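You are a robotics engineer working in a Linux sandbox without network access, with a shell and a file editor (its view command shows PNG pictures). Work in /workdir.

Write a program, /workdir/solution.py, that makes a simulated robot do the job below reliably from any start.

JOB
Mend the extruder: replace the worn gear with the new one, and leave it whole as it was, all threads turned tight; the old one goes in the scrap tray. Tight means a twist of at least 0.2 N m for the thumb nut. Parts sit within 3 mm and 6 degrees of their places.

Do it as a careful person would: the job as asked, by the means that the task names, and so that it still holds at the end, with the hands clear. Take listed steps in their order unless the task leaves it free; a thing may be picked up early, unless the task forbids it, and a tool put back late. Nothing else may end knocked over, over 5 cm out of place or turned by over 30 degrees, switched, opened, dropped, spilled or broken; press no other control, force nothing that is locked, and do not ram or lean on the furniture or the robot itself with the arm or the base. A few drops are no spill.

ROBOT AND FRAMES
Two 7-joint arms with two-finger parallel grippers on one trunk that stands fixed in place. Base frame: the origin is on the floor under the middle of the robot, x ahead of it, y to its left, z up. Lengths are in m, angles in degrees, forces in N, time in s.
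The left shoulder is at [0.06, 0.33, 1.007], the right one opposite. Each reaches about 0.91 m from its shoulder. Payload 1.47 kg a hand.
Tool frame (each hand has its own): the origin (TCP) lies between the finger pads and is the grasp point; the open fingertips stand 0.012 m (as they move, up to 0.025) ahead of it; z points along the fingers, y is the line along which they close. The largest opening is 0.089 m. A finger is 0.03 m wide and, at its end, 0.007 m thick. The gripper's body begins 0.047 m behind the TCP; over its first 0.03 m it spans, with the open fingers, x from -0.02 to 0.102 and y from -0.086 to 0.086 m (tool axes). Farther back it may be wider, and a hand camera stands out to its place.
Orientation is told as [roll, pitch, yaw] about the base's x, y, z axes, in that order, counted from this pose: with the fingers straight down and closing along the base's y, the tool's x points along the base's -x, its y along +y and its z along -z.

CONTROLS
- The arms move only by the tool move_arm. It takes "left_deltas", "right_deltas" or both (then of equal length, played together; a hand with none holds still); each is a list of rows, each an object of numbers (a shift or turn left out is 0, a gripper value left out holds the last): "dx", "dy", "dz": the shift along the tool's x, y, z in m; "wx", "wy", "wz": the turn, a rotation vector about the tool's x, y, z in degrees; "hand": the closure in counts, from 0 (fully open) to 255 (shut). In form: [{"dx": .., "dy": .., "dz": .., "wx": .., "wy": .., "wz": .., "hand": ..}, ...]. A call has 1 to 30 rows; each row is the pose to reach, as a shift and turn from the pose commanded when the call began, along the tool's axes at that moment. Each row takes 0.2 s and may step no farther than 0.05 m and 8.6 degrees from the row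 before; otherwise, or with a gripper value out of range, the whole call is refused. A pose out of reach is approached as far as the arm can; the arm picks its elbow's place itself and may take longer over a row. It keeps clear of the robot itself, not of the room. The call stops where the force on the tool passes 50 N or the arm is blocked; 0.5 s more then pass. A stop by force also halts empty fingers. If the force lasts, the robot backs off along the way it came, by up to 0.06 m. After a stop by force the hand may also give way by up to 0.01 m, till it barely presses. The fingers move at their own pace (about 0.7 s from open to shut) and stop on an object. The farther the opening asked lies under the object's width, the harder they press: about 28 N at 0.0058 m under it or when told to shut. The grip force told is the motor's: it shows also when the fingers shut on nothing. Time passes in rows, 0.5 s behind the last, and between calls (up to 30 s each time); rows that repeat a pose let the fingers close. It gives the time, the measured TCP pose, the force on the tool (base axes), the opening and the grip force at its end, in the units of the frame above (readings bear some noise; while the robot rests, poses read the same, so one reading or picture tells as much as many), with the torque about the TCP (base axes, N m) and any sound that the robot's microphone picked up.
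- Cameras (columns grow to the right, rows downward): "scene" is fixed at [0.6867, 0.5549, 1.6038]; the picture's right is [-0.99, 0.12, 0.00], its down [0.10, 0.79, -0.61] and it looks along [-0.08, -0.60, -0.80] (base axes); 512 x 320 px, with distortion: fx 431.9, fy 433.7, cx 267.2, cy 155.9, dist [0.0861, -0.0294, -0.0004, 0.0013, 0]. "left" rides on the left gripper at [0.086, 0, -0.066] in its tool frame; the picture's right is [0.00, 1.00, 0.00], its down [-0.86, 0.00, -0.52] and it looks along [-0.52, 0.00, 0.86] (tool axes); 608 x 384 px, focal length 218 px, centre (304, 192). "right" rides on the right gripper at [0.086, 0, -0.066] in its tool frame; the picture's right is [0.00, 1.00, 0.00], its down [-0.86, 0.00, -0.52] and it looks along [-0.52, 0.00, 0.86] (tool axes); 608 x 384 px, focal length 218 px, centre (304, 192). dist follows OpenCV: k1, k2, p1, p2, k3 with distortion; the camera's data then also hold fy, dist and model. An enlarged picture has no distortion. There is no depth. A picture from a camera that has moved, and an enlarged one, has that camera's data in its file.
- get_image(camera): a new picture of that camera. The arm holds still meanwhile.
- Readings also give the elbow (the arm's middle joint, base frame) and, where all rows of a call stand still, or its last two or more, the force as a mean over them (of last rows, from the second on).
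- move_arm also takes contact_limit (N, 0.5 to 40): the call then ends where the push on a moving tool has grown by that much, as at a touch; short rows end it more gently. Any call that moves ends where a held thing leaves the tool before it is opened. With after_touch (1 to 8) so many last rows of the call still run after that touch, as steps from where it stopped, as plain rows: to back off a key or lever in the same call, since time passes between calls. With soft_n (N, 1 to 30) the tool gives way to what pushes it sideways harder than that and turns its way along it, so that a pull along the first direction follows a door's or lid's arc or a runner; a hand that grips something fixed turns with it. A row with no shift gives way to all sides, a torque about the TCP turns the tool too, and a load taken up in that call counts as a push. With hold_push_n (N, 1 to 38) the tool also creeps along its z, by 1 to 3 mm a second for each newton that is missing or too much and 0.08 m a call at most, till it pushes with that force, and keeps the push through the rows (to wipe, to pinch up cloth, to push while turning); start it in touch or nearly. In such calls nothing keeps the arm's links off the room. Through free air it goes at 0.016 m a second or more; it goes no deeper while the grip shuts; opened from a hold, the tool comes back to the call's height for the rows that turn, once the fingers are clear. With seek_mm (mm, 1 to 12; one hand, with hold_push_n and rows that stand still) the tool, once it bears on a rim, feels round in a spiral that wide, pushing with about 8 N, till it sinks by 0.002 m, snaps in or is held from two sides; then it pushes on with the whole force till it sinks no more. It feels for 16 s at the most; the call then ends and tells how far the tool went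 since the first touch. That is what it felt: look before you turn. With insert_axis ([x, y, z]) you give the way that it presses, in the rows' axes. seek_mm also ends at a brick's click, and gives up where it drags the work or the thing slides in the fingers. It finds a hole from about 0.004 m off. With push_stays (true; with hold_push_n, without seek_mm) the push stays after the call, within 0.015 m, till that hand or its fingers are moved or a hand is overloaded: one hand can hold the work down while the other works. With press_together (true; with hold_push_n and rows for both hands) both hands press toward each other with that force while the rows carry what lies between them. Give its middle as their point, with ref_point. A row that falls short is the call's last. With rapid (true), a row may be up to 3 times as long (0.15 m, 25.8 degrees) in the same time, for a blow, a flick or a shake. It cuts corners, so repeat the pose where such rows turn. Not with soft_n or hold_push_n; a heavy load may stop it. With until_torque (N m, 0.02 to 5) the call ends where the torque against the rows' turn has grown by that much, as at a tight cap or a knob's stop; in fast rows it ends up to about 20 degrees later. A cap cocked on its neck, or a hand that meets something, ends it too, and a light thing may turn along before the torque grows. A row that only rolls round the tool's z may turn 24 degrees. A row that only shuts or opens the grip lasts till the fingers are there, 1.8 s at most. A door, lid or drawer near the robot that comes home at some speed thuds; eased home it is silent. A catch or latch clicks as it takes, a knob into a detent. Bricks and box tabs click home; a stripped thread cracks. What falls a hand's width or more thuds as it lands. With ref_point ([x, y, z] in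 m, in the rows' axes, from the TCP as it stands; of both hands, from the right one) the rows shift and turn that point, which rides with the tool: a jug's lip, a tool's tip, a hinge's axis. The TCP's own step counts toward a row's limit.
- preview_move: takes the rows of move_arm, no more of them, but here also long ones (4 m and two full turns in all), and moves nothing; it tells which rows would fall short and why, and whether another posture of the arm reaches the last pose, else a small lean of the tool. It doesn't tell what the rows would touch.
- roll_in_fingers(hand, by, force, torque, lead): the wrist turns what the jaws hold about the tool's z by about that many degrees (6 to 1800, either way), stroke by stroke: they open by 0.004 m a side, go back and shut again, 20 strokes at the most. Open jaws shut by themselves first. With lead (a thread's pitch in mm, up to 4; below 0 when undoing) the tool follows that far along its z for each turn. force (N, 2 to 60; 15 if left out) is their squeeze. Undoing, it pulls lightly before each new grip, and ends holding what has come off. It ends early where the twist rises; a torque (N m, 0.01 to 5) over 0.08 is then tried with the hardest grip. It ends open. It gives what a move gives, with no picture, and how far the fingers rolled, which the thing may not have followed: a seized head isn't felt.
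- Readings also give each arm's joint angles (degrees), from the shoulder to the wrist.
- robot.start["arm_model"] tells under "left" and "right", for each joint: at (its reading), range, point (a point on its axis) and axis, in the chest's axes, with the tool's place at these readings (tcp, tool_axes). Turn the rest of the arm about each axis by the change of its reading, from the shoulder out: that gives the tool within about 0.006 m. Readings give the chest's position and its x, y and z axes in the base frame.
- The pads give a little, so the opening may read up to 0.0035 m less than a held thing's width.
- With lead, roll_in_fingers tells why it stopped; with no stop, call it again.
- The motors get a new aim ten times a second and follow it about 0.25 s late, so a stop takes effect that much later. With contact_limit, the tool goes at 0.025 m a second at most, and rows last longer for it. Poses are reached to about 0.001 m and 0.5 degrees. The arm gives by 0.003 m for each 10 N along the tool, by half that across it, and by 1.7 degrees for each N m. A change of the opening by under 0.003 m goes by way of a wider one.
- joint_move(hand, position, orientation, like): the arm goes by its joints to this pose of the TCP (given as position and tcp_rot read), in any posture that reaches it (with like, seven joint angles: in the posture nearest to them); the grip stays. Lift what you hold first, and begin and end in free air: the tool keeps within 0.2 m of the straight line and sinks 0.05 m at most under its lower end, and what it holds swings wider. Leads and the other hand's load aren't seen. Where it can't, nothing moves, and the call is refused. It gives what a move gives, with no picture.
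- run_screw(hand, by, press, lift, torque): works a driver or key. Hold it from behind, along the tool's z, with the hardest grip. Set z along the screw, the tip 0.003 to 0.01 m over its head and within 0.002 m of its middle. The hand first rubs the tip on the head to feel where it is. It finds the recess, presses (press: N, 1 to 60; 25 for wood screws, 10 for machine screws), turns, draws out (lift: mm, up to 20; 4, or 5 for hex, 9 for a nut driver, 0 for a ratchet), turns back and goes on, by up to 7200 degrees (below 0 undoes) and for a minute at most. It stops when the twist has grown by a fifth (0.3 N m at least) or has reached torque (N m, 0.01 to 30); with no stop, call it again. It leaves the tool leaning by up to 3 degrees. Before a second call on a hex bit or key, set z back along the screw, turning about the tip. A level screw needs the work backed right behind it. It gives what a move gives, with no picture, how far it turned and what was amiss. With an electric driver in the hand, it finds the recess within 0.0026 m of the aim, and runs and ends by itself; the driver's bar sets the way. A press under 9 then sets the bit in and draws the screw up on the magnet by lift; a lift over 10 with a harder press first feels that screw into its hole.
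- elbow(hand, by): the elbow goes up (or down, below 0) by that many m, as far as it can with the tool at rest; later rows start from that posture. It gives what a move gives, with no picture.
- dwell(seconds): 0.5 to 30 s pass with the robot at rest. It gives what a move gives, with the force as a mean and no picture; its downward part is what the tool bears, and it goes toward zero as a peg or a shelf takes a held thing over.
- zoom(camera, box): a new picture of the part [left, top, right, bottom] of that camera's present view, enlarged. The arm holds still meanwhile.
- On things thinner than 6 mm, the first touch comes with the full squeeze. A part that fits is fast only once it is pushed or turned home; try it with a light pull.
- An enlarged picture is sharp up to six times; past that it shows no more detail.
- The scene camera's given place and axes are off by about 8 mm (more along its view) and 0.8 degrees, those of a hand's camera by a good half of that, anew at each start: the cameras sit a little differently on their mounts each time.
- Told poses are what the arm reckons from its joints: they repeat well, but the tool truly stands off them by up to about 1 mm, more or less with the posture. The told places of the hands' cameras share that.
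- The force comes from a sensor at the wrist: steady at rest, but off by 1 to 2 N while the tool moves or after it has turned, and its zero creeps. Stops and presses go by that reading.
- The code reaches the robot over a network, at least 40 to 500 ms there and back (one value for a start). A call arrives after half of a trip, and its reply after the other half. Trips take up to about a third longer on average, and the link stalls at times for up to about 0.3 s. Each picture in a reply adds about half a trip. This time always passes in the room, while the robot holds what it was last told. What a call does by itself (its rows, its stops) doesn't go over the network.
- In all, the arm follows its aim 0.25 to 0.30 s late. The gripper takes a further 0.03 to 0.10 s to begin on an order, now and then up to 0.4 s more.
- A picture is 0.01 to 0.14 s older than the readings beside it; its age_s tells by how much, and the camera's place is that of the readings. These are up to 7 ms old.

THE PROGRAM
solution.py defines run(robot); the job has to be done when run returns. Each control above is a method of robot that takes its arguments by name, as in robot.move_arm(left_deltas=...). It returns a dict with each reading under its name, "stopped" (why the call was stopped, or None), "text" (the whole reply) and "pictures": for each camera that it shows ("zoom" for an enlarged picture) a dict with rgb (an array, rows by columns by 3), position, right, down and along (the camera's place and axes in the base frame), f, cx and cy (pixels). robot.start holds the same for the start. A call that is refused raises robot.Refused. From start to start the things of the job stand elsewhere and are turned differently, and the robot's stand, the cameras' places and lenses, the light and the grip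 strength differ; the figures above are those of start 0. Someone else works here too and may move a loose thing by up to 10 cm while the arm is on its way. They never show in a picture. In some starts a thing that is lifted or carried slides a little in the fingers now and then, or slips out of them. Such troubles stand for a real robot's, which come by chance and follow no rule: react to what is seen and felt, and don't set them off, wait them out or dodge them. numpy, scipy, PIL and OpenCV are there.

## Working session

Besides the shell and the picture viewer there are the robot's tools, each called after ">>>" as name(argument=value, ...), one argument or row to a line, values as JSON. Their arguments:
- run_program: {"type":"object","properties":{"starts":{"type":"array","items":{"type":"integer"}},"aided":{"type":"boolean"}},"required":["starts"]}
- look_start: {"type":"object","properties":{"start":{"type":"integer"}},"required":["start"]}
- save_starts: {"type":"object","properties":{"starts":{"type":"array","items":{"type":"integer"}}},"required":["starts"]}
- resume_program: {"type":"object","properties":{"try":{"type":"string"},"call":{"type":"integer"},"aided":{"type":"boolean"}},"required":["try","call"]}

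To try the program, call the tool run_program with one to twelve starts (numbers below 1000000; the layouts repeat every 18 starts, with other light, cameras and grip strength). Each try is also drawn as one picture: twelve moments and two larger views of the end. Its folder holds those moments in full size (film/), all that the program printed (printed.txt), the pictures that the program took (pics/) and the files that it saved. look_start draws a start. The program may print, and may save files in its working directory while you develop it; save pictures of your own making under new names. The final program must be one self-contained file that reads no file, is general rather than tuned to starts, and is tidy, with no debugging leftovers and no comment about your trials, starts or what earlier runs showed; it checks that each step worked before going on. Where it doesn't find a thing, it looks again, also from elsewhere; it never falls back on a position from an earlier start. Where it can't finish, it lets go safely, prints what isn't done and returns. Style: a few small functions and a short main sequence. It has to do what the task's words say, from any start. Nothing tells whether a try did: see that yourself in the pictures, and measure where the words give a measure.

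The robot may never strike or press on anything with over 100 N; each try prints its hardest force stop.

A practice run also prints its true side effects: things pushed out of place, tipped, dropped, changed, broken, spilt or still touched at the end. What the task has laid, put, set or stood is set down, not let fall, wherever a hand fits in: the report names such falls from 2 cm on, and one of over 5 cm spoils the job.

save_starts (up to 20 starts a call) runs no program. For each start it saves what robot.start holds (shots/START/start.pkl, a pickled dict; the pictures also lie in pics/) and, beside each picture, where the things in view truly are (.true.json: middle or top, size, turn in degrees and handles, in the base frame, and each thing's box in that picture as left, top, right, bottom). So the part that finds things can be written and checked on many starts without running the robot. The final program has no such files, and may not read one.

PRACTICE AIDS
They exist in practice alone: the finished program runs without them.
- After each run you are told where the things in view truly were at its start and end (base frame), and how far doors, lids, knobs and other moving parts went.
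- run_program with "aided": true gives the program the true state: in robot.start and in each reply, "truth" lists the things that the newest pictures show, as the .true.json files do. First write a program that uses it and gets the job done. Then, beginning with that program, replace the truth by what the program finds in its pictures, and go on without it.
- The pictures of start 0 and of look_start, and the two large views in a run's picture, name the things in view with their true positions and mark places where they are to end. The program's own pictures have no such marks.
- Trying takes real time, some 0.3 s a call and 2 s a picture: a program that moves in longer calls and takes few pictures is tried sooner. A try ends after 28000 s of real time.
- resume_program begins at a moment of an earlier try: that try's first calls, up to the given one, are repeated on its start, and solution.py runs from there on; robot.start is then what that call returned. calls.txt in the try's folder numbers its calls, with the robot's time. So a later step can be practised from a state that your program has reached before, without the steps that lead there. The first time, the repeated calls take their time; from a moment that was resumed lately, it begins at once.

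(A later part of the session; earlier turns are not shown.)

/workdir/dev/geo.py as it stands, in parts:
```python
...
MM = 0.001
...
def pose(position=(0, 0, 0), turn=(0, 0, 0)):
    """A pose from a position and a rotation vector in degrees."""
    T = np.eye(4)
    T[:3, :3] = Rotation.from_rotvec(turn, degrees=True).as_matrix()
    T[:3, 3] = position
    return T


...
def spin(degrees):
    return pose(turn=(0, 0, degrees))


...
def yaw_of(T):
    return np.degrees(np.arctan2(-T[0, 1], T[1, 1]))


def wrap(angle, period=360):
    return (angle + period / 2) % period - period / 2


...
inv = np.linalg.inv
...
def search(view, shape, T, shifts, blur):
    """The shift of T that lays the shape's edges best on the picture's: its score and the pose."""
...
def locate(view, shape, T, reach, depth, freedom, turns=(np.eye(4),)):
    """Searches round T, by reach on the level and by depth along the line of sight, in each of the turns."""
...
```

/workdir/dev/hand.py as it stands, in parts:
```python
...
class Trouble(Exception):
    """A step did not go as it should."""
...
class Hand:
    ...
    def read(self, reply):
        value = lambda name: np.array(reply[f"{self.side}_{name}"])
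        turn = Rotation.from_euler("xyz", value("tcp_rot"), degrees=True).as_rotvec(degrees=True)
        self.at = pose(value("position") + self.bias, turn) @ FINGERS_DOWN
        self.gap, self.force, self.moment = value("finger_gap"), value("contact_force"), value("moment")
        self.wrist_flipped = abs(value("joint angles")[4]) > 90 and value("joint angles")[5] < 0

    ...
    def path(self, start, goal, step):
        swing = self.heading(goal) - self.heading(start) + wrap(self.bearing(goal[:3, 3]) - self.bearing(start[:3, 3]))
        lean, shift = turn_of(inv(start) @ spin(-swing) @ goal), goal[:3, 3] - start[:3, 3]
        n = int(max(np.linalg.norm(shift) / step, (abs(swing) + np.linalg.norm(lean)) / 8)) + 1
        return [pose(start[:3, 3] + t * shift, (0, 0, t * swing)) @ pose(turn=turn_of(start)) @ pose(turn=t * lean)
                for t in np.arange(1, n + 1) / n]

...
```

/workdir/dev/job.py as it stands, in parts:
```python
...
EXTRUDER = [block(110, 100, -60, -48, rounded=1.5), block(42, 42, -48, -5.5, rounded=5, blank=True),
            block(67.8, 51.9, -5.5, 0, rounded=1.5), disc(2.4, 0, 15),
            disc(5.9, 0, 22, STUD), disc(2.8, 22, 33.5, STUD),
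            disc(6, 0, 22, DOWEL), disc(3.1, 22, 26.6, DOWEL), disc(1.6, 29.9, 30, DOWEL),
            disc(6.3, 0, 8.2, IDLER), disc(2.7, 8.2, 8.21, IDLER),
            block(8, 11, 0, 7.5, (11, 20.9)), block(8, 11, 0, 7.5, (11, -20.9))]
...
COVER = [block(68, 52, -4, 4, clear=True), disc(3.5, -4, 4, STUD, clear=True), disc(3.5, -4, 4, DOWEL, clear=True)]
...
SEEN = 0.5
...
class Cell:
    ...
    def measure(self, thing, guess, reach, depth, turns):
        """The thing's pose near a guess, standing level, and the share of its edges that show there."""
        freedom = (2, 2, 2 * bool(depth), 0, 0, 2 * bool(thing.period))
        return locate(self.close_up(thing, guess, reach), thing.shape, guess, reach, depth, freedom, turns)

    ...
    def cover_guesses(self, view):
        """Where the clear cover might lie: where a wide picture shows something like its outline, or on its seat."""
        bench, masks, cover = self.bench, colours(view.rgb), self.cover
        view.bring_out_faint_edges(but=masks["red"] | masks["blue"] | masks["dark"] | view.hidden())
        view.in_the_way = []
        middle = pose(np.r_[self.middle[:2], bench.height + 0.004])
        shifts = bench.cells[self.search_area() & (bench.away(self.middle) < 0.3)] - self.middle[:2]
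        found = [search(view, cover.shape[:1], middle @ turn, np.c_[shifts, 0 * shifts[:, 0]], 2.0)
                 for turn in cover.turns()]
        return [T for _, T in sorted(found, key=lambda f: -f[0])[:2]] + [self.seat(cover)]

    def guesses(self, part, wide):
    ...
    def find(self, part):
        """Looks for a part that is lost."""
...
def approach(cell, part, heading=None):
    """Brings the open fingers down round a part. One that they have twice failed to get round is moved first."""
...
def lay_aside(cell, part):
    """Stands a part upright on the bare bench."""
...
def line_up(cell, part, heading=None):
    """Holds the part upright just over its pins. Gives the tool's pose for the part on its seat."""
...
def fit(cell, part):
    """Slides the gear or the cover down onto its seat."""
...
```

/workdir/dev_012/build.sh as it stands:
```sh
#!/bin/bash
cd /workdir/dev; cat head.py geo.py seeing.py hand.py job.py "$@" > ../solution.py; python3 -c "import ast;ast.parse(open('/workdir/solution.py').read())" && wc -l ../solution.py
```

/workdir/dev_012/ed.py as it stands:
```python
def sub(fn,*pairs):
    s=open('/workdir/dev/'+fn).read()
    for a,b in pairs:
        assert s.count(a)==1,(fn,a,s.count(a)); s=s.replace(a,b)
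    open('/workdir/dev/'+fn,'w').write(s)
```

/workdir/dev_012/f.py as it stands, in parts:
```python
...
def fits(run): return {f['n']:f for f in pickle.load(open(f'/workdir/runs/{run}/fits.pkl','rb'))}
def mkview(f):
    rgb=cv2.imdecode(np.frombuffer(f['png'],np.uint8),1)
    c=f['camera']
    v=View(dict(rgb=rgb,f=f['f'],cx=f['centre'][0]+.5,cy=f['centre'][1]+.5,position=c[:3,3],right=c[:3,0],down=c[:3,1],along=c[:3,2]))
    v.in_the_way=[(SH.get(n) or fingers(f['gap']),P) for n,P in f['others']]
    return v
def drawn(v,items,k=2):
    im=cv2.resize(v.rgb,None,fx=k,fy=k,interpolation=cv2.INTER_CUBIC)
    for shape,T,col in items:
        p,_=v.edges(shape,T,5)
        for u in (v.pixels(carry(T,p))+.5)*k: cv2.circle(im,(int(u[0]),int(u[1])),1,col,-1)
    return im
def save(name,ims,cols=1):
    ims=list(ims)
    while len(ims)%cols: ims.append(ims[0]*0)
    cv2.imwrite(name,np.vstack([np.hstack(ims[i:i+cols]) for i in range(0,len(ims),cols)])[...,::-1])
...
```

```bash
cd /workdir/dev; tail -c +29001 job.py; echo -------; cat dbg.py; echo ------; cat x2.py
```

```text
d.at @ cell.in_hand)[2, 2]) < 0.5:
        return grip_anew(cell)
    let_go(cell)
    cell.sight(part)


def lay_aside(cell, part):
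    """Stands a part upright on the bare bench."""
    for _ in range(5):
        take(cell, part)
        tipped = lean_of(cell.in_hand @ FINGERS_DOWN) > 35
        part.turnings += tipped
        set_down(cell, cell.free_spots(part, 25 if tipped else 1), cell.bench.height, Bench.FREE)
        if lean_of(part.at) < 10:
            part.turnings = 0
            return
    raise Trouble(f"the {part.name} won't stand upright")


def line_up(cell, part, heading=None):
    """Holds the part upright just over its pins. Gives the tool's pose for the part on its seat."""
    hand = cell.hand
    take_square(cell, part)
    seatings = lambda: [cell.seat(part) @ spin(a) @ inv(cell.in_hand) for a in part.yaws]
    cell.travel(hand.drawn_in(shifted(cell.best(seatings(), part, heading), (part.entry + 0.018) * UP)))
    for _ in range(4):
        cell.sight_extruder()
        if not cell.sight_held():
            lay_aside(cell, part)
            raise Trouble(f"the {part.name} was not to be seen in the fingers")
        goal = min(seatings(), key=lambda T: angle_between(T, hand.aim))
        over = shifted(goal, (part.entry + 0.004) * UP)
        miss = (hand.at - over) @ cell.in_hand[:, 3]
        if np.linalg.norm(miss[:2]) < 0.7 * MM and abs(miss[2]) < 2 * MM:
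            break
        if hand.feel(over, 5):
            cell.check_grip()
            raise Trouble(f"the {part.name} met something over its seat")
    return goal


def check_seated(cell, part):
    cell.sight_extruder()
    cell.sight(part, 0.003)
    off = np.linalg.norm((part.at - cell.seat(part))[:3, 3])
    if off > 2.5 * MM:
        raise Trouble(f"the {part.name} is {off / MM:.1f} mm off its seat")


def fit(cell, part):
    """Slides the gear or the cover down onto its seat."""
    hand = cell.hand
    goal = line_up(cell, part)
    hand.lower(hand.at[2, 3] - goal[2, 3] + 0.003, 6)
    cell.check_grip()
    if (hand.at @ cell.in_hand)[2, 3] - cell.seat(part)[2, 3] > 2.5 * MM:
        raise Trouble(f"the {part.name} did not go down onto its seat")
    let_go(cell)
    check_seated(cell, part)


# ---------------------------------------------------------------- the thumb nut

PITCH, STROKE = 0.001, 270
PRESS = 0.004
TIGHT = 0.28


def regrip_nut(cell, heading):
    """Turns the open fingers back round the nut and grips it anew. Gives its height over the seat."""
    hand, nut = cell.hand, cell.nut
    hand.grip(nut.opening)
    hand.roll(hand.heading(hand.aim) - heading)
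    cell.sight(nut, 0.005)
    over = nut.holds[0] + fingertip(nut.width) - nut.bite
    hand.move(hand.headed(nut.at[:3, 3] + over * UP, heading), step=0.01)
    close_on(cell, nut)
    return nut.at[2, 3] - cell.seat(nut)[2, 3]


def turn_nut(cell, degrees, **options):
    cut_short = cell.hand.roll(degrees, PITCH * degrees / 360, **options)
    cell.nut.at = shifted(cell.nut.at, -PITCH * degrees / 360 * UP) @ spin(-degrees)
    return cut_short


def on_thread(cell):
    """A light pull tells whether the thread holds the nut. If not, the nut is left a little raised."""
    hand, start = cell.hand, cell.hand.aim
    holds = hand.follow([shifted(start, 0.003 * UP)], step=0.0005, contact_limit=3) and hand.grips(cell.nut.width)
    if holds:
        hand.move(start)
    else:
        cell.nut.at = shifted(cell.nut.at, 0.003 * UP)
    return holds


def undo_nut(cell):
    """While the nut is tight, the hand presses the extruder onto the bench so that it does not turn along."""
    hand, nut = cell.hand, cell.nut
    approach(cell, nut, heading=45)
    for stroke in range(14):
        height = regrip_nut(cell, 45)
        if stroke == 0 or height < 0.4 * MM:
            hand.rise(-PRESS)
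            turn_nut(cell, -60, pace=6)
            hand.rise(PRESS)
            turn_nut(cell, 60 - STROKE)
        else:
            turn_nut(cell, -STROKE)
        if height > nut.entry - 2 * MM and not on_thread(cell):
            return lift(cell, nut)
    raise Trouble("the thumb nut does not come off")


def start_nut(cell):
    """Sets the nut on the stud and turns it about its own axis, pressing lightly, till the thread has it."""
    hand, nut = cell.hand, cell.nut
    line_up(cell, nut, heading=315)
    touched = hand.lower(0.012, 3)
    cell.check_grip()
    if not touched:
        raise Trouble("the thumb nut did not meet the stud")
    hand.rise(-0.0015)
    axis = pose((hand.aim @ cell.in_hand)[:3, 3])
    angles = np.arange(7.5, STROKE, 7.5)
    hand.follow([axis @ pose((0, 0, -PITCH * a / 360), (0, 0, -a)) @ inv(axis) @ hand.aim for a in angles])
    hand.rise(0.0015)
    if not on_thread(cell):
        raise Trouble("the thread did not take the thumb nut")
    release(cell)


def twist_home(cell):
    """One slow stroke with the extruder pressed onto the bench. Once the nut bears on the cover it goes on
    in small steps. Gives whether the twist, read at rest, has come up to tight."""
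    hand = cell.hand
    hand.rise(-PRESS)
    if any(turn_nut(cell, 45, pace=3, until_torque=0.15) for _ in range(STROKE // 45 - 1)):
        hand.rise(-PRESS)
        for _ in range(18):
            turn_nut(cell, 3)
            if hand.moment[2] > TIGHT:
                return True
    hand.rise(PRESS)
    return False


def tighten_nut(cell):
    for _ in range(16):
        if regrip_nut(cell, 315) > 1.3 * MM:
            turn_nut(cell, STROKE, until_torque=0.2)
        elif twist_home(cell):
            cell.hand.grip(cell.nut.opening)
            cell.hand.rise(0.035, step=0.015)
            return check_seated(cell, cell.nut)
    raise Trouble("the thumb nut does not get tight")


# ---------------------------------------------------------------- the job

def choose_hand(cell):
    """Takes the arm with the shorter reach to the work, and swings the other one aside."""
    robot = cell.robot
    view = View(robot.start["pictures"]["scene"])
    cell.bench.update(view)
    cell.middle = cell.dark_base(view)
    if cell.middle is None:
        cell.middle = np.array([0.55, 0, cell.bench.height])
    masks, low = colours(view.rgb), cell.bench.low(cell.middle)
    level = cell.bench.height + 0.015
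    places = [(cell.middle, 0.58)] + [(p, 0.63) for p in blobs(view, masks["red"], level, 0.004, 0.02)]
    places += [(p, 0.68) for p in blobs(view, masks["brass"], level, 0.0001, 0.0007) if cell.bench.read(low, p)]
    strain = lambda hand: max(np.linalg.norm((p - hand.shoulder)[:2]) - easy for p, easy in places)
    cell.hand, idle = sorted((Hand(robot, "left"), Hand(robot, "right")), key=strain)
    idle.unfold(idle.headed(idle.shoulder + (0.28, 0.08 * idle.mirror, 0.05), 180 - 130 * idle.mirror))
    hand, toward = cell.hand, (cell.middle - cell.hand.shoulder) * (1, 1, 0)
    hand.unfold(hand.headed(hand.shoulder + 0.42 * toward / np.linalg.norm(toward), 180 - 140 * hand.mirror))


def survey(cell):
    hand = cell.hand
    hand.grip(0.04)
    if not hand.calibrate():
        raise Trouble("the camera does not see the fingers")
    for part in (cell.nut, cell.cover, cell.worn_gear):
        part.seated = True
    cell.find_extruder()
    cell.find(cell.new_gear)
    hover(cell, cell.nut, heading=45)
    error = cell.nut.at[2, 3] - cell.seat(cell.nut)[2, 3]
    cell.nut.at = shifted(cell.nut.at, -error * UP)
    cell.place_extruder(shifted(cell.extruder.at, error * UP))
    cell.bench.height = cell.extruder.at[2, 3] - PLATE_HEIGHT


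def take_off_nut(cell):
    cell.find(cell.nut)
    if cell.nut.seated:
        undo_nut(cell)
    lay_aside(cell, cell.nut)


def scrap_worn_gear(cell):
    worn, tray = cell.worn_gear, cell.find_tray()
    if worn.at is None:
        hover(cell, worn)
        if np.linalg.norm((worn.at[:3, 3] - tray)[:2]) < 0.045:
            return
    take(cell, worn)
    set_down(cell, [tray], cell.bench.height + TRAY_FLOOR, Bench.RED)


def screw_on_nut(cell):
    nut = cell.nut
    cell.find(nut)
    if nut.seated:
        approach(cell, nut, heading=315)
        close_on(cell, nut)
        if not on_thread(cell):
            lift(cell, nut)
    if not nut.seated:
        start_nut(cell)
    tighten_nut(cell)


def back_off(cell):
    """Frees the hand from whatever it was at. A part that is stuck is let go."""
    hand = cell.hand
    cell.check_grip()
    if not cell.held:
        hand.grip(hand.gap + 0.012)
    stuck = hand.feel(backed(hand.aim, HOVER), 10) not in (None, OUT_OF_REACH)
    cell.check_grip()
    if stuck and cell.held:
        let_go(cell)


def attempt(cell, step, tries=16):
    """Gives whether the step was done. After a mishap it begins anew from how things then stand."""
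    cell.bumps.clear()
    for again in range(tries):
        try:
            if again and cell.hand:
                back_off(cell)
            step(cell)
            return True
        except (Trouble, cell.robot.Refused) as trouble:
            print(f"Mishap: {trouble}.")
    return False


def withdraw(cell):
    """Sets down what the hand still holds and lifts it clear."""
    if cell.held:
        lay_aside(cell, cell.held)
    cell.hand.grip(cell.hand.gap + 0.012)
    cell.travel(cell.raised(cell.hand.aim, 0.25))


STEPS = [("choose an arm", choose_hand),
         ("find the extruder and the new gear", survey),
         ("take off the thumb nut", take_off_nut),
         ("take off the cover", lambda cell: lay_aside(cell, cell.cover)),
         ("put the worn gear in the scrap tray", scrap_worn_gear),
         ("fit the new gear", lambda cell: fit(cell, cell.new_gear)),
         ("fit the cover", lambda cell: fit(cell, cell.cover)),
         ("screw the thumb nut on tight", screw_on_nut)]


def run(robot):
    cell = Cell(robot)
    to_do = list(STEPS)
    while to_do and attempt(cell, to_do[0][1]):
        to_do.pop(0)
    if cell.hand:
        attempt(cell, withdraw)
    print("Not done: " + ", ".join(name for name, _ in to_do) + "." if to_do else "The extruder is mended.")
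-------


# ================================================================ logging (development only)
import time as _time, traceback as _tb, pickle as _pickle
np.set_printoptions(precision=1, suppress=True, linewidth=200)
_S = {"n": 0, "truth": {}, "side": "left", "t": 0, "at": None, "fits": []}
_NAMES = {id(NUT): "nut", id(COVER): "cover", id(GEAR): "gear", id(BANDED_GEAR): "worn", id(EXTRUDER): "extruder"}


class _Logged:
    def __init__(self, robot):
        self._r, self.start, self.Refused = robot, robot.start, robot.Refused

    def __getattr__(self, name):
        def call(**kw):
            r = getattr(self._r, name)(**kw)
            _S["n"] += 1
            for t in r.get("truth", []) or []:
                if "centre" in t: _S["truth"][t["name"]] = (t["centre"], t["yaw"], t["tilt"])
            side = kw.get("hand") or ("left" if "left_deltas" in kw else "right" if "right_deltas" in kw else _S["side"])
            if name in ("zoom", "get_image"):
                return r
            _S["side"], _S["t"] = side, r["time"]
            g = lambda k: r[side + "_" + k]
            rows = kw.get(side + "_deltas", [{}]); last = rows[-1]
            opts = {k: v for k, v in kw.items() if "deltas" not in k and k not in ("like", "hand", "position", "orientation")}
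            who = "<".join(f.name for f in _tb.extract_stack()[-2:-8:-1] if f.name not in ("play", "follow", "move", "<lambda>", "run", "_run", "wrapped"))
            print(f"  #{_S['n']} t{r['time']:.0f} {who[:34]} n{len(rows)} h{rows[0].get('hand','')} {opts or ''} p{np.array(g('position'))*1000} r{g('tcp_rot')} F{g('contact_force')} Mz{g('moment')[2]} gap{g('finger_gap')*1000:.1f}"
                  + (f" STOP {r['stopped'][:130]}" if r["stopped"] else "")
                  + "".join(" !" + l[:150] for l in r["text"].split("\n") if "reach" in l or "sound" in l.lower() or "heard" in l or "microphone" in l))
            return r
        return call


_locate = locate
def locate(view, shape, T, reach, depth, freedom, turns=(np.eye(4),)):
    t0 = _time.process_time()
    R, share = _locate(view, shape, T, reach, depth, freedom, turns)
    name = _NAMES.get(id(shape), "fingers")
    who = "<".join(f.name for f in _tb.extract_stack()[-2:-6:-1] if f.name not in ("measure", "wrapped", "recognise"))
    key = {"nut": ["thumb nut"], "cover": ["gear cover"], "gear": ["new gear"], "worn": ["worn gear"], "extruder": ["extruder"]}.get(name, [])
    true = [_S["truth"][k] for k in key if k in _S["truth"]]
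    true = min(true, key=lambda t: np.linalg.norm(np.array(t[0]) - R[:3, 3])) if true else None
    H = inv(_S['hand'].at) @ R
    txt = f"FIT #{_S['n']} {name} {who} share {share:.2f} at {R[:3,3]*1000} yaw {yaw_of(R):.1f} lean {lean_of(R):.1f} moved {(R-T)[:3,3]*1000} intool {H[:3,3]*1000}"
    print(txt, f"true {true}" if true else "", f"cpu {_time.process_time()-t0:.1f} bias {_S['hand'].bias*1000}")
    if not _S["fits"] or _S["fits"][-1]["n"] != _S["n"] or _S["fits"][-1]["share"] < share: _S["fits"].append(dict(n=_S["n"], name=name, who=who, camera=view.camera, tool=_S['hand'].at, at=_S["at"], f=view.f, centre=view.centre, guess=T, R=R, share=share, reach=reach, depth=depth,
                           freedom=freedom, turns=turns, gap=_S["gap"], true=true, others=[(_NAMES.get(id(s), "fingers"), P) for s, P in view.in_the_way],
                           png=cv2.imencode(".png", view.rgb)[1].tobytes()))
    return R, share


_read = Hand.read
def _logged_read(self, reply):
    _read(self, reply); _S["at"], _S["gap"], _S["hand"] = self.at, float(self.gap), self
Hand.read = _logged_read

_init = Trouble.__init__
def _trouble(self, *a):
    if _S.get("cell"): _S.setdefault("maps", {})[_S["n"]] = (_S["cell"].bench.kind.astype(np.uint8), _S["cell"].bench.height, [(p.at, p.seated) for p in _S["cell"].parts], _S["cell"].extruder.at, list(_S["cell"].bumps), _S["cell"].hand and (_S["cell"].hand.side, _S["cell"].hand.aim, _S["cell"].hand.shoulder))
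    _init(self, *a); print("TROUBLE", str(a[0])[:90], " ".join(f"{k[:5]}{v}".replace(" ", "") for k, v in _S["truth"].items() if k in ("thumb nut", "gear cover", "new gear", "worn gear", "extruder")))
Trouble.__init__ = _trouble

_cinit = Cell.__init__
def _cell(self, robot):
    _cinit(self, robot); _S["cell"] = self
Cell.__init__ = _cell

_run = run
def run(robot):
    import sys as _sys
    _out = _sys.stdout; _sys.stdout = _log = open("log.txt", "w", buffering=1)
    try:
        _run(_Logged(robot))
    except Exception:
        _tb.print_exc(file=_log)
    finally:
        _sys.stdout = _out; _log.close()
        _lines = open("log.txt").read().split("\n")
        for _l in [l for l in _lines if not l.startswith(("  #", "FIT", "TROUBLE")) and l][-3:]: print(_l[:110])
        _pickle.dump(_S["fits"], open("fits.pkl", "wb"))
        _pickle.dump(_S.get("maps", {}), open("maps.pkl", "wb"))
        print("END t", _S["t"], "calls", _S["n"])
------


# ================================================================ test harness (development only)
import random as _random
_rng, _MODE = _random.Random(), "drop"
_NUT_F = [disc(13, -7, 2, sides=12), disc(7, 2, 7), disc(3.3, 7, 7.01), disc(3.3, -7.01, -7)]
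_GEAR_F = [disc(9, -9.4, 0), disc(8.4, -10, -9.4), disc(10, 0, 10), disc(2.75, 10, 10.01), disc(2.75, -10.01, -10)]
_COVER_F = [block(68, 52, -4, 4, clear=True), disc(3.5, -4, 4, (24, 17), clear=True), disc(3.5, -4, 4, (-24, -17), clear=True)]
_NAMES.update({id(_COVER_F): 'cover', id(_NUT_F): "nut", id(_GEAR_F): "gear"})


def _swap(part, shape, holds):
    part.shape, part.holds = shape, np.array(holds) * MM
    part.corners = np.concatenate([p.starts for p in shape])


def _flip_test(cell):
    for part, F, hf, N, hn in ((cell.cover, _COVER_F, (0, 0), COVER, (0, 0)), (cell.nut, _NUT_F, (-2.5, -2.5), NUT, (2.5, 2.5)), (cell.new_gear, _GEAR_F, (-5, 5), GEAR, (5, -5))):
        print("TEST flipping", part.name)
        _swap(part, F, hf); part.at = part.at @ leaning(180)
        attempt(cell, lambda c: lay_aside(c, part), 4)
        _swap(part, N, hn); part.at = None
        print("TEST righting", part.name, _S["truth"].get({"cover": "gear cover"}.get(part.name, part.name)))
        attempt(cell, lambda c: lay_aside(c, part), 4)
        print("TEST righted", part.name, _S["truth"].get({"cover": "gear cover"}.get(part.name, part.name)))


def _tight_test(cell):
    approach(cell, cell.nut, heading=315); close_on(cell, cell.nut); cell.hand.rise(-PRESS)
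    out = []
    for k in range(30):
        turn_nut(cell, 1.5); out.append(f"{cell.hand.moment[2]:.2f}/{_S['truth']['thumb nut'][1]:.0f}")
        if cell.hand.moment[2] > 0.42: break
    print("TEST twist", " ".join(out[-11:]))
    cell.hand.grip(cell.nut.opening); cell.hand.rise(0.035)


_D = {"cell": None, "due": None, "done": {}, "lateral": False}
_lift = lift
def lift(cell, part):
    _D["cell"], _D["due"] = cell, None
    if _MODE == "drop" and _D["done"].get(part.name, 0) < 1 and _rng.random() < (0.6 if part in (cell.nut, cell.cover) else 0.9):
        _D["lateral"] = _rng.random() < 0.5
        _D["due"] = _S["t"] + _rng.uniform(0, 12)
    return _lift(cell, part)


_play = Hand.play
def _dropping_play(self, steps, gap=None, **options):
    cell = _D["cell"]
    if cell and cell.held and _D["due"] is not None and gap is None and len(steps) > 2:
        sideways = np.linalg.norm((self.aim[:3, :3] @ steps[-1][0])[:2]) > 0.05
        if sideways if _D["lateral"] else _S["t"] + 0.2 * len(steps) + 1 > _D["due"]:
            _D["due"] = None; _D["done"][cell.held.name] = 1
            k = _rng.randrange(len(steps))
            rows = [dict(zip(("dx", "dy", "dz", "wx", "wy", "wz"), map(float, np.r_[step]))) for step in steps]
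            rows[k]["hand"] = int(255 * (1 - (cell.held.width + 0.012) / FULL_GAP))
            print("TEST drop", cell.held.name, "near", carry(self.aim, steps[k][0]) * 1000)
            self.read(self.robot.move_arm(**{f"{self.side}_deltas": rows})); self.aim = self.at
            if self.at[2, 3] < 0.87: _play(self, [(self.at[2, :3] * 0.03, (0, 0, 0))])
            self.grip(0)
            return "the held thing left the tool"
    return _play(self, steps, gap, **options)
Hand.play = _dropping_play

_note = Cell.note
def _logged_note(self, part, at):
    if part.at is None: print("TEST found", part.name, at[:3, 3] * 1000, f"tilt {lean_of(at):.0f}", _S["truth"].get({"cover": "gear cover"}.get(part.name, part.name)))
    _note(self, part, at)
Cell.note = _logged_note

_FLIPS = [[0.3956, 0.2398, 1.1087], [0.3817, 0.0882, 1.0918], [0.3405, 0.1949, 1.1089], [0.4284, 0.1764, 1.0041]]
_run2 = run
def run(robot):
    global _MODE
    _rng.seed(int(robot.start["pictures"]["scene"]["rgb"].sum()) + _SEED)
    if any(np.allclose(robot.start["left_position"], p, atol=0.0006) for p in _FLIPS):
        _MODE = "flip"
        STEPS.insert(4, ("flip test", _flip_test))
    _run2(robot)
_SEED = 1
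attempt.__defaults__ = (8,)
```

```bash
cd /workdir; ls runs | tail -30 | tr '\n' ' '; cat dev/f.py; cat dev/v2.py; cat lg.sh; cat ov.py; ls runs/014_start2; grep -n "FIT" runs/014_start2/log.txt | tail -12 | cut -c1-260
```

```text
011_start27 011_start29 011_start30 011_start32 011_start33 012_start0 012_start1 012_start10 012_start12 012_start13 012_start14 012_start16 012_start17 012_start2 012_start4 012_start5 012_start9 013_start0 014_start0 014_start1 014_start10 014_start12 014_start13 014_start14 014_start16 014_start17 014_start2 014_start4 014_start5 014_start9 import pickle, sys
exec(open('/workdir/dev/head.py').read()+open('/workdir/dev/geo.py').read()+open('/workdir/dev/seeing.py').read()+open('/workdir/dev/hand.py').read()+open('/workdir/dev/job.py').read())
np.set_printoptions(precision=1, suppress=True, linewidth=200)
SH={'nut':NUT,'cover':COVER,'gear':GEAR,'worn':BANDED_GEAR,'extruder':EXTRUDER}
def fits(run): return {f['n']:f for f in pickle.load(open(f'/workdir/runs/{run}/fits.pkl','rb'))}
def mkview(f):
    rgb=cv2.imdecode(np.frombuffer(f['png'],np.uint8),1)
    c=f['camera']
    v=View(dict(rgb=rgb,f=f['f'],cx=f['centre'][0]+.5,cy=f['centre'][1]+.5,position=c[:3,3],right=c[:3,0],down=c[:3,1],along=c[:3,2]))
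    v.in_the_way=[(SH.get(n) or fingers(f['gap']),P) for n,P in f['others']]
    return v
def drawn(v,items,k=2):
    im=cv2.resize(v.rgb,None,fx=k,fy=k,interpolation=cv2.INTER_CUBIC)
    for shape,T,col in items:
        p,_=v.edges(shape,T,5)
        for u in (v.pixels(carry(T,p))+.5)*k: cv2.circle(im,(int(u[0]),int(u[1])),1,col,-1)
    return im
def save(name,ims,cols=1):
    ims=list(ims)
    while len(ims)%cols: ims.append(ims[0]*0)
    cv2.imwrite(name,np.vstack([np.hstack(ims[i:i+cols]) for i in range(0,len(ims),cols)])[...,::-1])
import glob,json
from PIL import Image
def load(p):
    d=json.load(open(p.replace('.png','.json'))); d['rgb']=np.array(Image.open(p).convert('RGB')); return d
exec(open('/workdir/dev/f.py').read())
ims=[]
for a in sys.argv[1:]:
    r,n=a.split(':'); f=fits(r)[int(n)]; v=mkview(f)
    v.rgb=(255*(v.rgb/255)**.7).astype(np.uint8)
    im=drawn(v,[(SH[f['name']],f['R'],(0,255,255))]+[(SH[n],P,(255,0,255)) for n,P in f['others'] if n in SH],1); cv2.putText(im,a+' %.2f'%f['share'],(5,20),0,.7,(255,255,255),2); ims.append(cv2.resize(im,None,fx=.8,fy=.8,interpolation=cv2.INTER_AREA))
save('/tmp/a.png',ims,3)
#!/bin/bash
# usage: lg.sh run [from_call] [to_call]
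python3 - "$@" <<'PY'
import re,sys
run=sys.argv[1]; a=int(sys.argv[2]) if len(sys.argv)>2 else 0; b=int(sys.argv[3]) if len(sys.argv)>3 else 10**9
n=0; best=None
def flush():
    global best
    if best: print(best[1])
    best=None
R=lambda m:'['+' '.join('%d'%round(float(x)) for x in re.findall(r'-?[\d.]+',m.group(0)))+']'
for l in open(f'/workdir/runs/{run}/log.txt'):
    l=l.rstrip('\n'); m=re.match(r'\s*(?:FIT )?#(\d+)',l)
    if m:
        k=int(m.group(1))
        if k!=n: flush()
        n=k
    if not a<=n<=b or l.startswith('Mishap'): continue
    if l.startswith('TROUBLE'): flush(); print(l.split(' newg(')[0][:80]); continue
    if l.startswith('  #'):
        l=l.replace('_dropping_play<','').replace('feel<','')
        l=re.sub(r' t\d+ (\w+(<\w+)?)\S* n\d+ h\d* *(\{.*?\})?',r' \1',l)
        l=re.sub(r'(?<= [prF])\[[^\]]*\]',R,l).replace(' F[0 0 0]',''); l=re.sub(r' Mz\S+','',l)
    for p,r in (('stopped in row','row'),(r'the force on the tool changed by as much as was asked.*','touch'),(r' cpu .*',''),(r'\((left|right) hand\)',''),(r'!(left|right) hand out of reach, approached as far as the arm can:','!OOR'),(r' moved \[[^\]]*\]',''),(r'(?<=\w)<\S+(?= share)',''),(r'\s+',' '),(r', ',','),(r'\[ ','['),(r'\b0\.','.'),('; the commanded pose.*','')):
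        l=re.sub(p,r,l)
    if l.startswith('FIT'):
        s=float(re.search(r'share (\S+)',l).group(1))
        if not best or s>best[0]: best=(s,l[4:].replace('share ',''))
    else:
        flush(); print(l[:170].strip())
flush()
PY
import re,sys
for run in sys.argv[1:]:
    print('==',run); n=0; last=None; rep=0
    for l in open(f'/workdir/runs/{run}/log.txt'):
        m=re.match(r'\s*(?:FIT )?#(\d+)',l)
        if m: n=int(m.group(1)); continue
        if l.startswith('TROUBLE'):
            head=l[8:].split(' newg(')[0].split(' gear([')[0][:48]
            key={'thumb':'thumb','cover':' gear ?','worn':'worn ?','new':'newg'}
            t=[re.search(v+r'\(\[[^)]*\)',l) for k,v in key.items() if k in head]
            s=head.replace('the ','')+' '+' '.join(re.sub(r'\b0\.','.',x.group(0)) for x in t if x)
        elif l.startswith('TEST'): s=re.sub(r'\s+',' ',l.strip())[5:].replace(', ',',').replace('[0.','[.').replace(',0.',',.')
        elif l.startswith(('Traceback','  File')) or 'Error' in l: s=l.strip()
        else: continue
        if s==last: rep+=1; continue
        if rep: print(f'   x{rep+1}')
        rep=0; last=s; print(n,s)
    if rep: print(f'   x{rep+1}')
calls.txt
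film
film.png
fits.pkl
log.txt
maps.pkl
pics
printed.txt
solution.py
514:FIT #359 extruder sight_extruder<line_up<start_nut share 0.77 at [606.6  59.2 798.1] yaw -134.5 lean 0.0 moved [ 0.  -0.2  0. ] intool [  5.4 -28.4  68.8] true ([0.607, 0.058, 0.788], -135.0, 0) cpu 0.9 bias [-0.7  0.6 -0.4]
515:FIT #360 nut sight_held<line_up<start_nut<screw_on_nut share 0.96 at [635.2  64.3 845.3] yaw 165.6 lean 0.1 moved [ 0.  -0.2  0.1] intool [-0.5  0.1 21.6] true ([0.636, 0.063, 0.846], 134.0, 0) cpu 1.0 bias [-0.7  0.5 -0.2]
525:FIT #370 nut sight<regrip_nut<tighten_nut share 0.93 at [635.5  64.6 840.7] yaw -98.5 lean 0.0 moved [-0.1 -0.1  0.3] intool [ 0.6  0.5 22. ] true ([0.636, 0.063, 0.842], -129.0, 0) cpu 0.5 bias [-0.7  1.5 -0.8]
531:FIT #376 nut sight<regrip_nut<tighten_nut share 1.00 at [635.6  64.5 839.9] yaw -16.1 lean 0.0 moved [ 0.1 -0.1 -0.1] intool [ 0.1  0.6 20.7] true ([0.636, 0.063, 0.841], -46.0, 0) cpu 0.7 bias [-0.7  0.6 -0.5]
537:FIT #382 nut sight<regrip_nut<tighten_nut share 1.00 at [635.5  64.5 839. ] yaw 73.5 lean 0.0 moved [-0.1  0.  -0.1] intool [ 0.5  0.5 20.7] true ([0.636, 0.063, 0.84], 43.0, 0) cpu 0.5 bias [-0.8  0.9 -0.7]
543:FIT #388 nut sight<regrip_nut<tighten_nut share 1.00 at [635.7  64.6 838.6] yaw 163.6 lean 0.0 moved [0.1 0.1 0.3] intool [-0.1  0.4 21.1] true ([0.636, 0.063, 0.839], 133.0, 0) cpu 0.7 bias [-0.7  0.6 -0.4]
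549:FIT #394 nut sight<regrip_nut<tighten_nut share 0.99 at [635.4  64.8 837.6] yaw -106.7 lean 0.0 moved [-0.3  0.2 -0.2] intool [ 0.2  0.2 21.3] true ([0.636, 0.063, 0.838], -137.0, 0) cpu 0.6 bias [-0.7  0.3 -0.4]
555:FIT #400 nut sight<regrip_nut<tighten_nut share 0.99 at [635.7  64.6 837. ] yaw -16.8 lean 0.0 moved [ 0.3 -0.2  0.1] intool [ 0.1 -0.3 20.5] true ([0.636, 0.063, 0.838], -47.0, 0) cpu 0.6 bias [-0.8  0.6 -0.5]
561:FIT #406 nut sight<regrip_nut<tighten_nut share 0.99 at [635.8  64.7 836.5] yaw 73.1 lean 0.0 moved [0.1 0.1 0.3] intool [-0.2 -0.4 20.8] true ([0.636, 0.063, 0.837], 43.0, 0) cpu 0.7 bias [-0.4  1.2  0.1]
567:FIT #412 nut sight<regrip_nut<tighten_nut share 1.00 at [635.6  64.5 836.1] yaw 154.0 lean 0.0 moved [-0.2 -0.2  0.4] intool [ 0.2  0.3 20.7] true ([0.636, 0.063, 0.837], 4.0, 0) cpu 0.6 bias [-0.9  0.5 -0.3]
589:FIT #434 extruder sight_extruder<check_seated<tighten_nut share 0.87 at [607.   59.9 798.1] yaw -134.7 lean 0.0 moved [0.4 0.7 0. ] intool [-15.7 -26.   89.2] true ([0.607, 0.058, 0.788], -135.0, 0) cpu 0.7 bias [-0.4  1.  -0.5]
590:FIT #435 nut sight<check_seated<tighten_nut share 0.99 at [636.1  65.  836. ] yaw 61.6 lean 0.0 moved [ 0.1 -0.1  0.1] intool [-0.1 -0.7 51.2] true ([0.636, 0.063, 0.837], 2.0, 0) cpu 0.7 bias [-0.4  0.9 -0.7]
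```

```bash
cd /workdir/dev; cat > t21.py <<'EOF'
exec(open('/workdir/dev/f.py').read())
import glob,os
ims=[]
for run in sorted(os.path.basename(p) for p in glob.glob('/workdir/runs/01[14]_*')):
    F=fits(run); out=[]
    for who in ('line_up<start_nut','check_seated<tighten_nut'):
        fs=[f for f in F.values() if f['name']=='extruder' and who in f['who']]
        for f in (fs[:1]+fs[-1:] if 'line' in who else fs[-1:]):
            v=mkview(f); v.in_the_way=[(s,P) for s,P in v.in_the_way if s is not COVER]+[(EXTRUDER,f['R'])]
            seat=f['R']@pose((0,0,.026))
            T,share=locate(v,COVER,seat,0.003,0.006,(2,2,2,0,0,2),[spin(a) for a in range(-15,16,5)])
            out.append(f"{share:.2f}/{np.linalg.norm((T-seat)[:3,3])*1000:.1f}/{wrap(yaw_of(T)-yaw_of(seat),180):.0f}")
            if run in('014_start2','014_start4'): 
                v.rgb=(255*(v.rgb/255)**.7).astype(np.uint8); ims.append(drawn(v,[(COVER,T,(0,255,255))],1))
    print(run,*out)
save('/tmp/a.png',ims,3)
EOF
python3 t21.py
```

```text
011_start18 0.91/1.2/-0 0.91/1.5/-0 0.89/1.5/0
011_start19 0.89/0.4/0 0.82/0.6/0 0.92/0.8/-0
011_start20 0.94/0.8/-0 0.93/0.9/-0 0.96/0.5/0
011_start21 0.90/3.0/-0 0.92/1.6/-0 0.91/1.0/0
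011_start22
011_start23 0.95/0.8/0 0.94/0.7/0 0.89/0.5/-0
011_start24 0.90/0.6/0 0.94/0.7/0 0.74/4.3/0
011_start27 0.82/0.8/-0 0.83/0.9/-0 0.94/1.4/-0
011_start29 0.86/0.4/-1 0.89/0.4/-1 0.81/0.4/-0
011_start30 0.81/0.7/0 0.88/0.9/0 0.91/1.0/0
011_start32 0.94/1.0/-0 0.97/1.5/-0 0.93/0.4/-0
011_start33 0.87/0.6/-0 0.88/0.6/-0 0.92/1.1/0
014_start0 0.90/0.4/-0 0.90/0.2/-0 0.92/1.1/-1
014_start1
014_start10
014_start12 0.88/0.7/0 0.66/4.3/0 0.96/0.3/0
014_start13 0.88/1.2/0 0.90/1.0/0 0.95/1.0/0
014_start14 0.98/0.5/0 0.99/0.5/0 0.90/0.7/0
014_start16 0.91/0.7/-0 0.91/0.7/-0 0.94/1.0/-0
014_start17 0.86/0.4/0 0.88/0.5/0 0.93/0.5/0
014_start2 0.49/12.8/0 0.42/6.3/-0 0.37/3.6/1
014_start4 0.76/5.0/-0 0.92/0.7/-0 0.94/0.7/-0
014_start5 0.91/0.8/0 0.95/0.8/0 0.83/0.3/0
014_start9 0.84/1.1/0 0.75/0.9/0 0.95/0.7/-0
```

View /tmp/a.png

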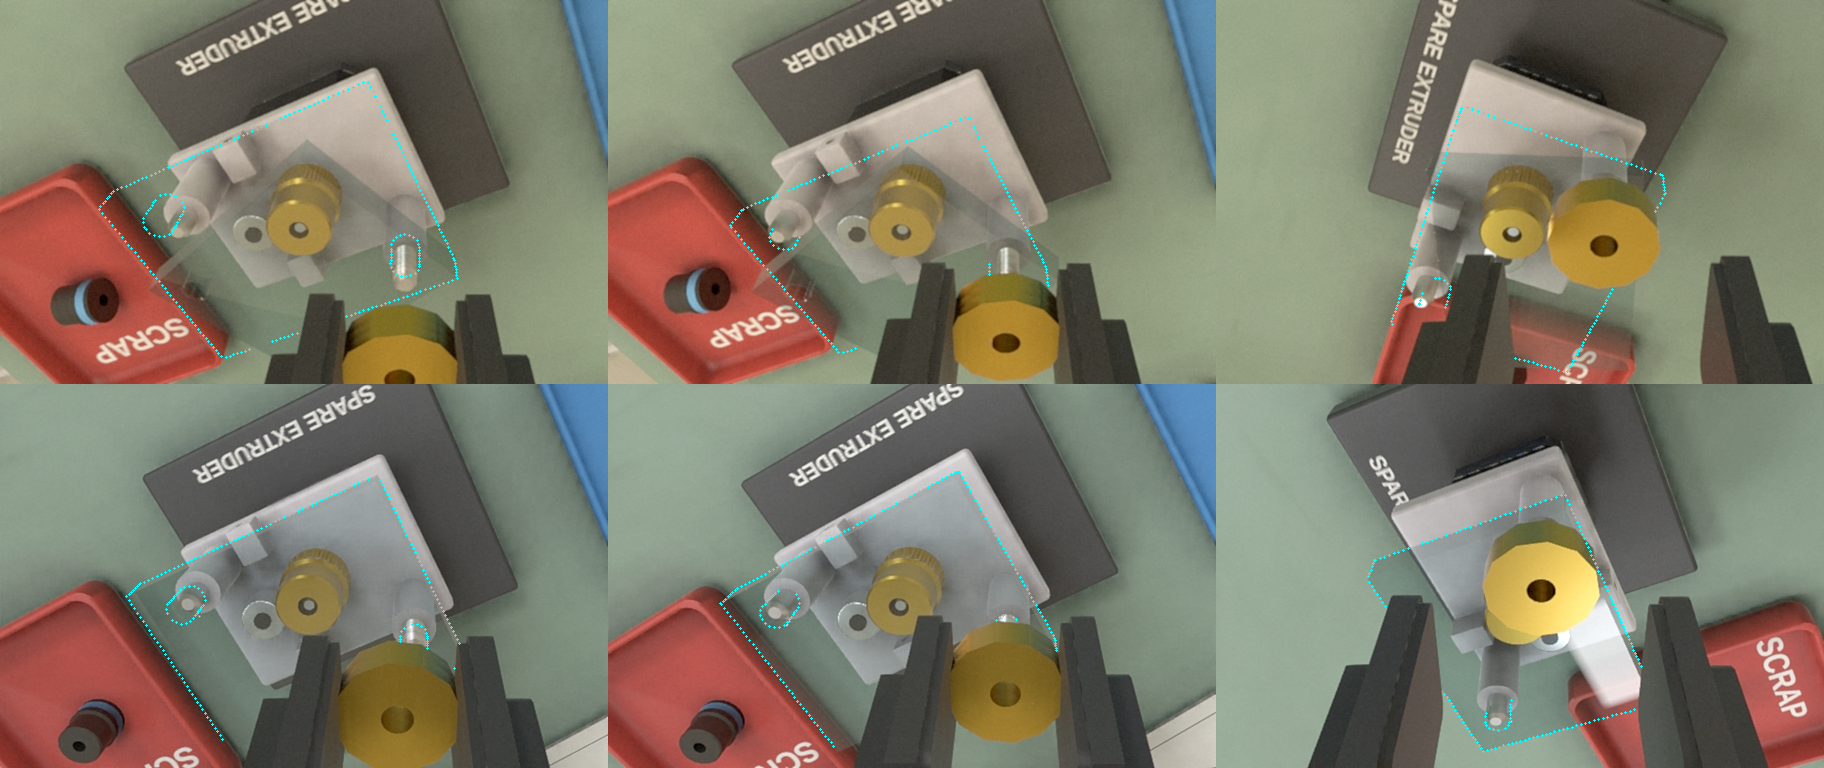

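```bash
cd /workdir/dev; cat ed.py; cat > t21.py <<'EOF'
exec(open('/workdir/dev/f.py').read())
import glob,os
ims=[]
for run in sorted(os.path.basename(p) for p in glob.glob('/workdir/runs/01[14]_*')):
    F=fits(run); out=[]
    for who in ('line_up<start_nut','check_seated<tighten_nut'):
        fs=[f for f in F.values() if f['name']=='extruder' and who in f['who']]
        for f in (fs[:1]+fs[-1:] if 'line' in who else fs[-1:]):
            v=mkview(f); v.in_the_way=[(s,P) for s,P in v.in_the_way if s is not COVER]+[(EXTRUDER,f['R'])]
            seat=f['R']@pose((0,0,.026))
            T,share=locate(v,COVER,seat,0.001,0,(2,2,0,0,0,2))
            stud=f['R']@pose((-.024,.017,0))
            sw=[(search(v,COVER[:1],stud@spin(a)@inv(stud)@seat,np.zeros((1,3)),2.0)[0],a) for a in range(-180,180,3)]
            out.append(f"{share:.2f}/{np.linalg.norm((T-seat)[:3,3])*1000:.1f} sw{max(sw)[1]}:{max(sw)[0]:.2f}")
    print(run,*out)
EOF
python3 t21.py
```

```text
def sub(fn,*pairs):
    s=open('/workdir/dev/'+fn).read()
    for a,b in pairs:
        assert s.count(a)==1,(fn,a,s.count(a)); s=s.replace(a,b)
    open('/workdir/dev/'+fn,'w').write(s)
011_start18 0.90/0.8 sw0:0.52 0.91/0.9 sw0:0.52 0.90/0.8 sw0:0.52
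011_start19 0.88/0.3 sw0:0.59 0.80/0.3 sw0:0.55 0.93/0.7 sw0:0.64
011_start20 0.91/0.8 sw0:0.55 0.93/0.8 sw0:0.58 0.96/0.6 sw0:0.68
011_start21 0.91/1.1 sw0:0.42 0.89/1.0 sw0:0.44 0.88/0.5 sw0:0.59
011_start22
011_start23 0.94/0.7 sw0:0.51 0.93/0.7 sw0:0.54 0.89/0.6 sw0:0.52
011_start24 0.93/0.6 sw0:0.54 0.93/0.7 sw0:0.51 0.61/1.6 sw0:0.39
011_start27 0.80/0.8 sw0:0.44 0.84/0.7 sw0:0.48 0.87/0.2 sw0:0.65
011_start29 0.86/0.4 sw0:0.49 0.89/0.4 sw0:0.48 0.72/0.6 sw0:0.43
011_start30 0.78/0.6 sw0:0.50 0.88/0.4 sw0:0.56 0.92/0.4 sw0:0.66
011_start32 0.93/0.8 sw0:0.53 0.89/0.8 sw0:0.53 0.93/0.4 sw0:0.66
011_start33 0.91/0.6 sw0:0.52 0.90/0.5 sw0:0.55 0.92/0.3 sw0:0.63
014_start0 0.90/0.3 sw0:0.65 0.91/0.2 sw0:0.64 0.91/0.6 sw0:0.56
014_start1
014_start10
014_start12 0.87/0.7 sw0:0.39 0.84/0.8 sw0:0.44 0.96/0.3 sw0:0.69
014_start13 0.90/0.8 sw0:0.50 0.88/0.9 sw0:0.49 0.94/0.4 sw0:0.59
014_start14 0.98/0.5 sw0:0.61 0.98/0.5 sw0:0.56 0.92/0.3 sw0:0.61
014_start16 0.90/0.7 sw0:0.53 0.90/0.8 sw0:0.53 0.93/0.6 sw0:0.61
014_start17 0.85/0.4 sw0:0.55 0.84/0.4 sw0:0.53 0.92/0.5 sw0:0.66
014_start2 0.30/1.2 sw30:0.27 0.39/0.7 sw-12:0.27 0.34/1.4 sw21:0.52
014_start4 0.76/0.8 sw0:0.53 0.91/0.7 sw0:0.58 0.93/0.7 sw0:0.60
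014_start5 0.89/0.8 sw0:0.49 0.94/0.8 sw0:0.51 0.72/0.9 sw0:0.42
014_start9 0.85/0.8 sw0:0.44 0.76/0.7 sw0:0.44 0.92/0.7 sw0:0.53
```

```bash
cd /workdir/dev; python3 - <<'EOF'
from ed import sub
sub('job.py',
('''        """Where the clear cover might lie: where a wide picture shows something like its outline, or on its seat."""''',
 '''        """Where the clear cover might lie: where a wide picture shows something like its outline, or on the stud."""'''),
('''        return [T for _, T in sorted(found, key=lambda f: -f[0])[:2]] + [self.seat(cover)]
''','''        stud = self.seat(self.nut)
        swung = [stud @ spin(a) @ inv(stud) @ self.seat(cover) for a in (0, 20, -20, 40, -40)]
        return [T for _, T in sorted(found, key=lambda f: -f[0])[:2]] + swung
'''),
('''    line_up(cell, nut, heading=315)
    touched''','''    line_up(cell, nut, heading=315)
    if cell.measure(cover, cell.seat(cover), MM, 0, [np.eye(4)])[1] < SEEN:
        cover.at, cover.seated = None, False
        raise Trouble("the cover no longer sits on its pins")
    touched'''),
('''    hand, nut = cell.hand, cell.nut
    line_up(''','''    hand, nut, cover = cell.hand, cell.nut, cell.cover
    line_up('''),
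('''    nut = cell.nut
    cell.find(nut)
    if nut.seated:
        approach(cell, nut, heading=315)''','''    nut = cell.nut
    if not cell.cover.seated:
        if cell.held is nut:
            lay_aside(cell, nut)
        fit(cell, cell.cover)
    cell.find(nut)
    if nut.seated:
        approach(cell, nut, heading=315)'''),
)
EOF
./build.sh dbg.py; cp -r /workdir/dev /workdir/dev_015; python3 t11.py 2>&1 | tail -20 | cut -c1-200
```

```text
1494 ../solution.py
0 left [ 1.6 -4.5] | lean 0 h47 [ 0.  -0.  21.1] c8 0.1s | lean 0 h69 [-0.   0.  19.5] c0 0.1s | lean 0 h49 [ 0.  -0.  26.2] c8 0.1s | lean 0 h46 [ 0.  -0.  26.2] c0 0.6s 
1 left [ 1.6 12.2] | lean 0 h44 [ 0.  -0.  21.1] c8 0.1s | lean 0 h76 [-0.  -0.  19.5] c0 0.1s | lean 0 h56 [ 0.  -0.  26.2] c8 0.1s | lean 10 h36 [ 0.9  0.  26.1] c3 0.4s 
2 left [  3.4 -13.7] | lean 0 h50 [-0.   0.  21.1] c8 0.1s | lean 0 h71 [-0.   0.  19.5] c0 0.1s | lean 0 h51 [ 0.   0.  26.2] c8 0.1s | lean 10 h40 [ 0.9  0.  26.1] c3 0.4s 
3 left [ -6.4 -14.5] | lean 0 h41 [ 0.  -0.  21.1] c8 0.1s | lean 0 h73 [ 0.  -0.  19.5] c0 0.1s | lean 0 h53 [-0.   0.  26.2] c8 0.1s | lean 10 h30 [ 0.9  0.  26.1] c3 0.5s 
4 left [-9.7 10.8] | lean 0 h50 [-0.   0.  21.1] c8 0.1s | lean 0 h71 [-0.   0.  19.5] c0 0.1s | lean 0 h51 [ 0.   0.  26.2] c8 0.1s | lean 0 h36 [-0.  -0.  26.2] c0 0.4s 
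5 right [-2.9 -0.3] | lean 0 h50 [-0.   0.  21.1] c11 0.1s | lean 0 h199 [ 0.   0.  19.5] c0 0.1s | lean 0 h179 [ 0.   0.  26.2] c8 0.1s | lean 10 h317 [ 0.9  0.  26.1] c3 0.4s 
6 right [-6.5  7.6] | lean 0 h47 [-0.   0.  21.1] c11 0.1s | lean 0 h196 [ 0.   0.  19.5] c0 0.1s | lean 0 h176 [ 0.   0.  26.2] c8 0.1s | lean 10 h322 [ 0.9  0.  26.1] c3 0.4s 
7 left [ 5.2 -3.7] | lean 0 h41 [ 0.   0.  21.1] c9 0.2s | lean 0 h125 [ 0.   0.  19.5] c0 0.2s | lean 0 h105 [ 0.   0.  26.2] c8 0.1s | lean 0 h39 [ 0.  -0.  26.2] c0 0.5s 
8 right [-6.2 -5.6] | lean 0 h45 [-0.   0.  21.1] c11 0.1s | lean 0 h194 [-0.   0.  19.5] c0 0.1s | lean 0 h174 [ 0.   0.  26.2] c8 0.1s | lean 10 h320 [ 0.9  0.  26.1] c3 0.5s 
9 right [-0.2 10.1] | lean 0 h42 [-0.   0.  21.1] c11 0.1s | lean 0 h191 [ 0.   0.  19.5] c0 0.1s | lean 0 h171 [-0.   0.  26.2] c8 0.1s | lean 0 h324 [-0.  -0.  26.2] c0 0.4s 
10 left [ 20.2 -13. ] | lean 0 h41 [ 0.   0.  21.1] c9 0.1s | lean 0 h125 [ 0.   0.  19.5] c0 0.1s | lean 0 h105 [ 0.   0.  26.2] c8 0.1s | lean 0 h38 [ 0.  -0.  26.2] c0 0.4s 
11 left [15.7 16.8] | lean 0 h44 [ 0.  -0.  21.1] c8 0.1s | lean 0 h76 [-0.  -0.  19.5] c0 0.1s | lean 0 h56 [ 0.  -0.  26.2] c8 0.1s | lean 10 h42 [ 0.9  0.  26.1] c4 0.3s 
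12 right [ 3.3 22.7] | lean 0 h50 [ 0.   0.  21.1] c9 0.1s | lean 0 h231 [ 0.   0.  19.5] c0 0.1s | lean 0 h211 [ 0.   0.  26.2] c8 0.1s | lean 0 h318 [ 0.  -0.  26.2] c0 0.3s 
13 left [3.9 7.3] | lean 0 h49 [ 0.   0.  21.1] c8 0.1s | lean 0 h81 [ 0.   0.  19.5] c0 0.1s | lean 0 h61 [ 0.  -0.  26.2] c8 0.1s | lean 0 h38 [ 0.   0.  26.2] c0 0.4s 
14 right [-10.7  14. ] | lean 0 h49 [-0.  -0.  21.1] c11 0.1s | lean 0 h198 [-0.   0.  19.5] c0 0.1s | lean 0 h178 [ 0.   0.  26.2] c8 0.1s | lean 30 h105 [-2.5  0.  25.5] c9 0.3s 
15 left [ 1.4 11. ] | lean 0 h41 [ 0.  -0.  21.1] c8 0.1s | lean 0 h73 [ 0.  -0.  19.5] c0 0.1s | lean 0 h53 [-0.   0.  26.2] c8 0.1s | lean 10 h177 [-0.9  0.  26.1] c3 0.4s 
16 left [ 2.8 12.3] | lean 0 h49 [ 0.   0.  21.1] c8 0.1s | lean 0 h81 [ 0.   0.  19.5] c0 0.1s | lean 0 h61 [ 0.  -0.  26.2] c8 0.1s | lean 0 h37 [ 0.  -0.  26.2] c0 0.3s 
17 left [-9.7  7.7] | lean 0 h44 [ 0.  -0.  21.1] c8 0.1s | lean 0 h76 [-0.  -0.  19.5] c0 0.1s | lean 0 h56 [ 0.  -0.  26.2] c8 0.1s | lean 0 h37 [ 0.   0.  26.2] c0 0.4s 
```

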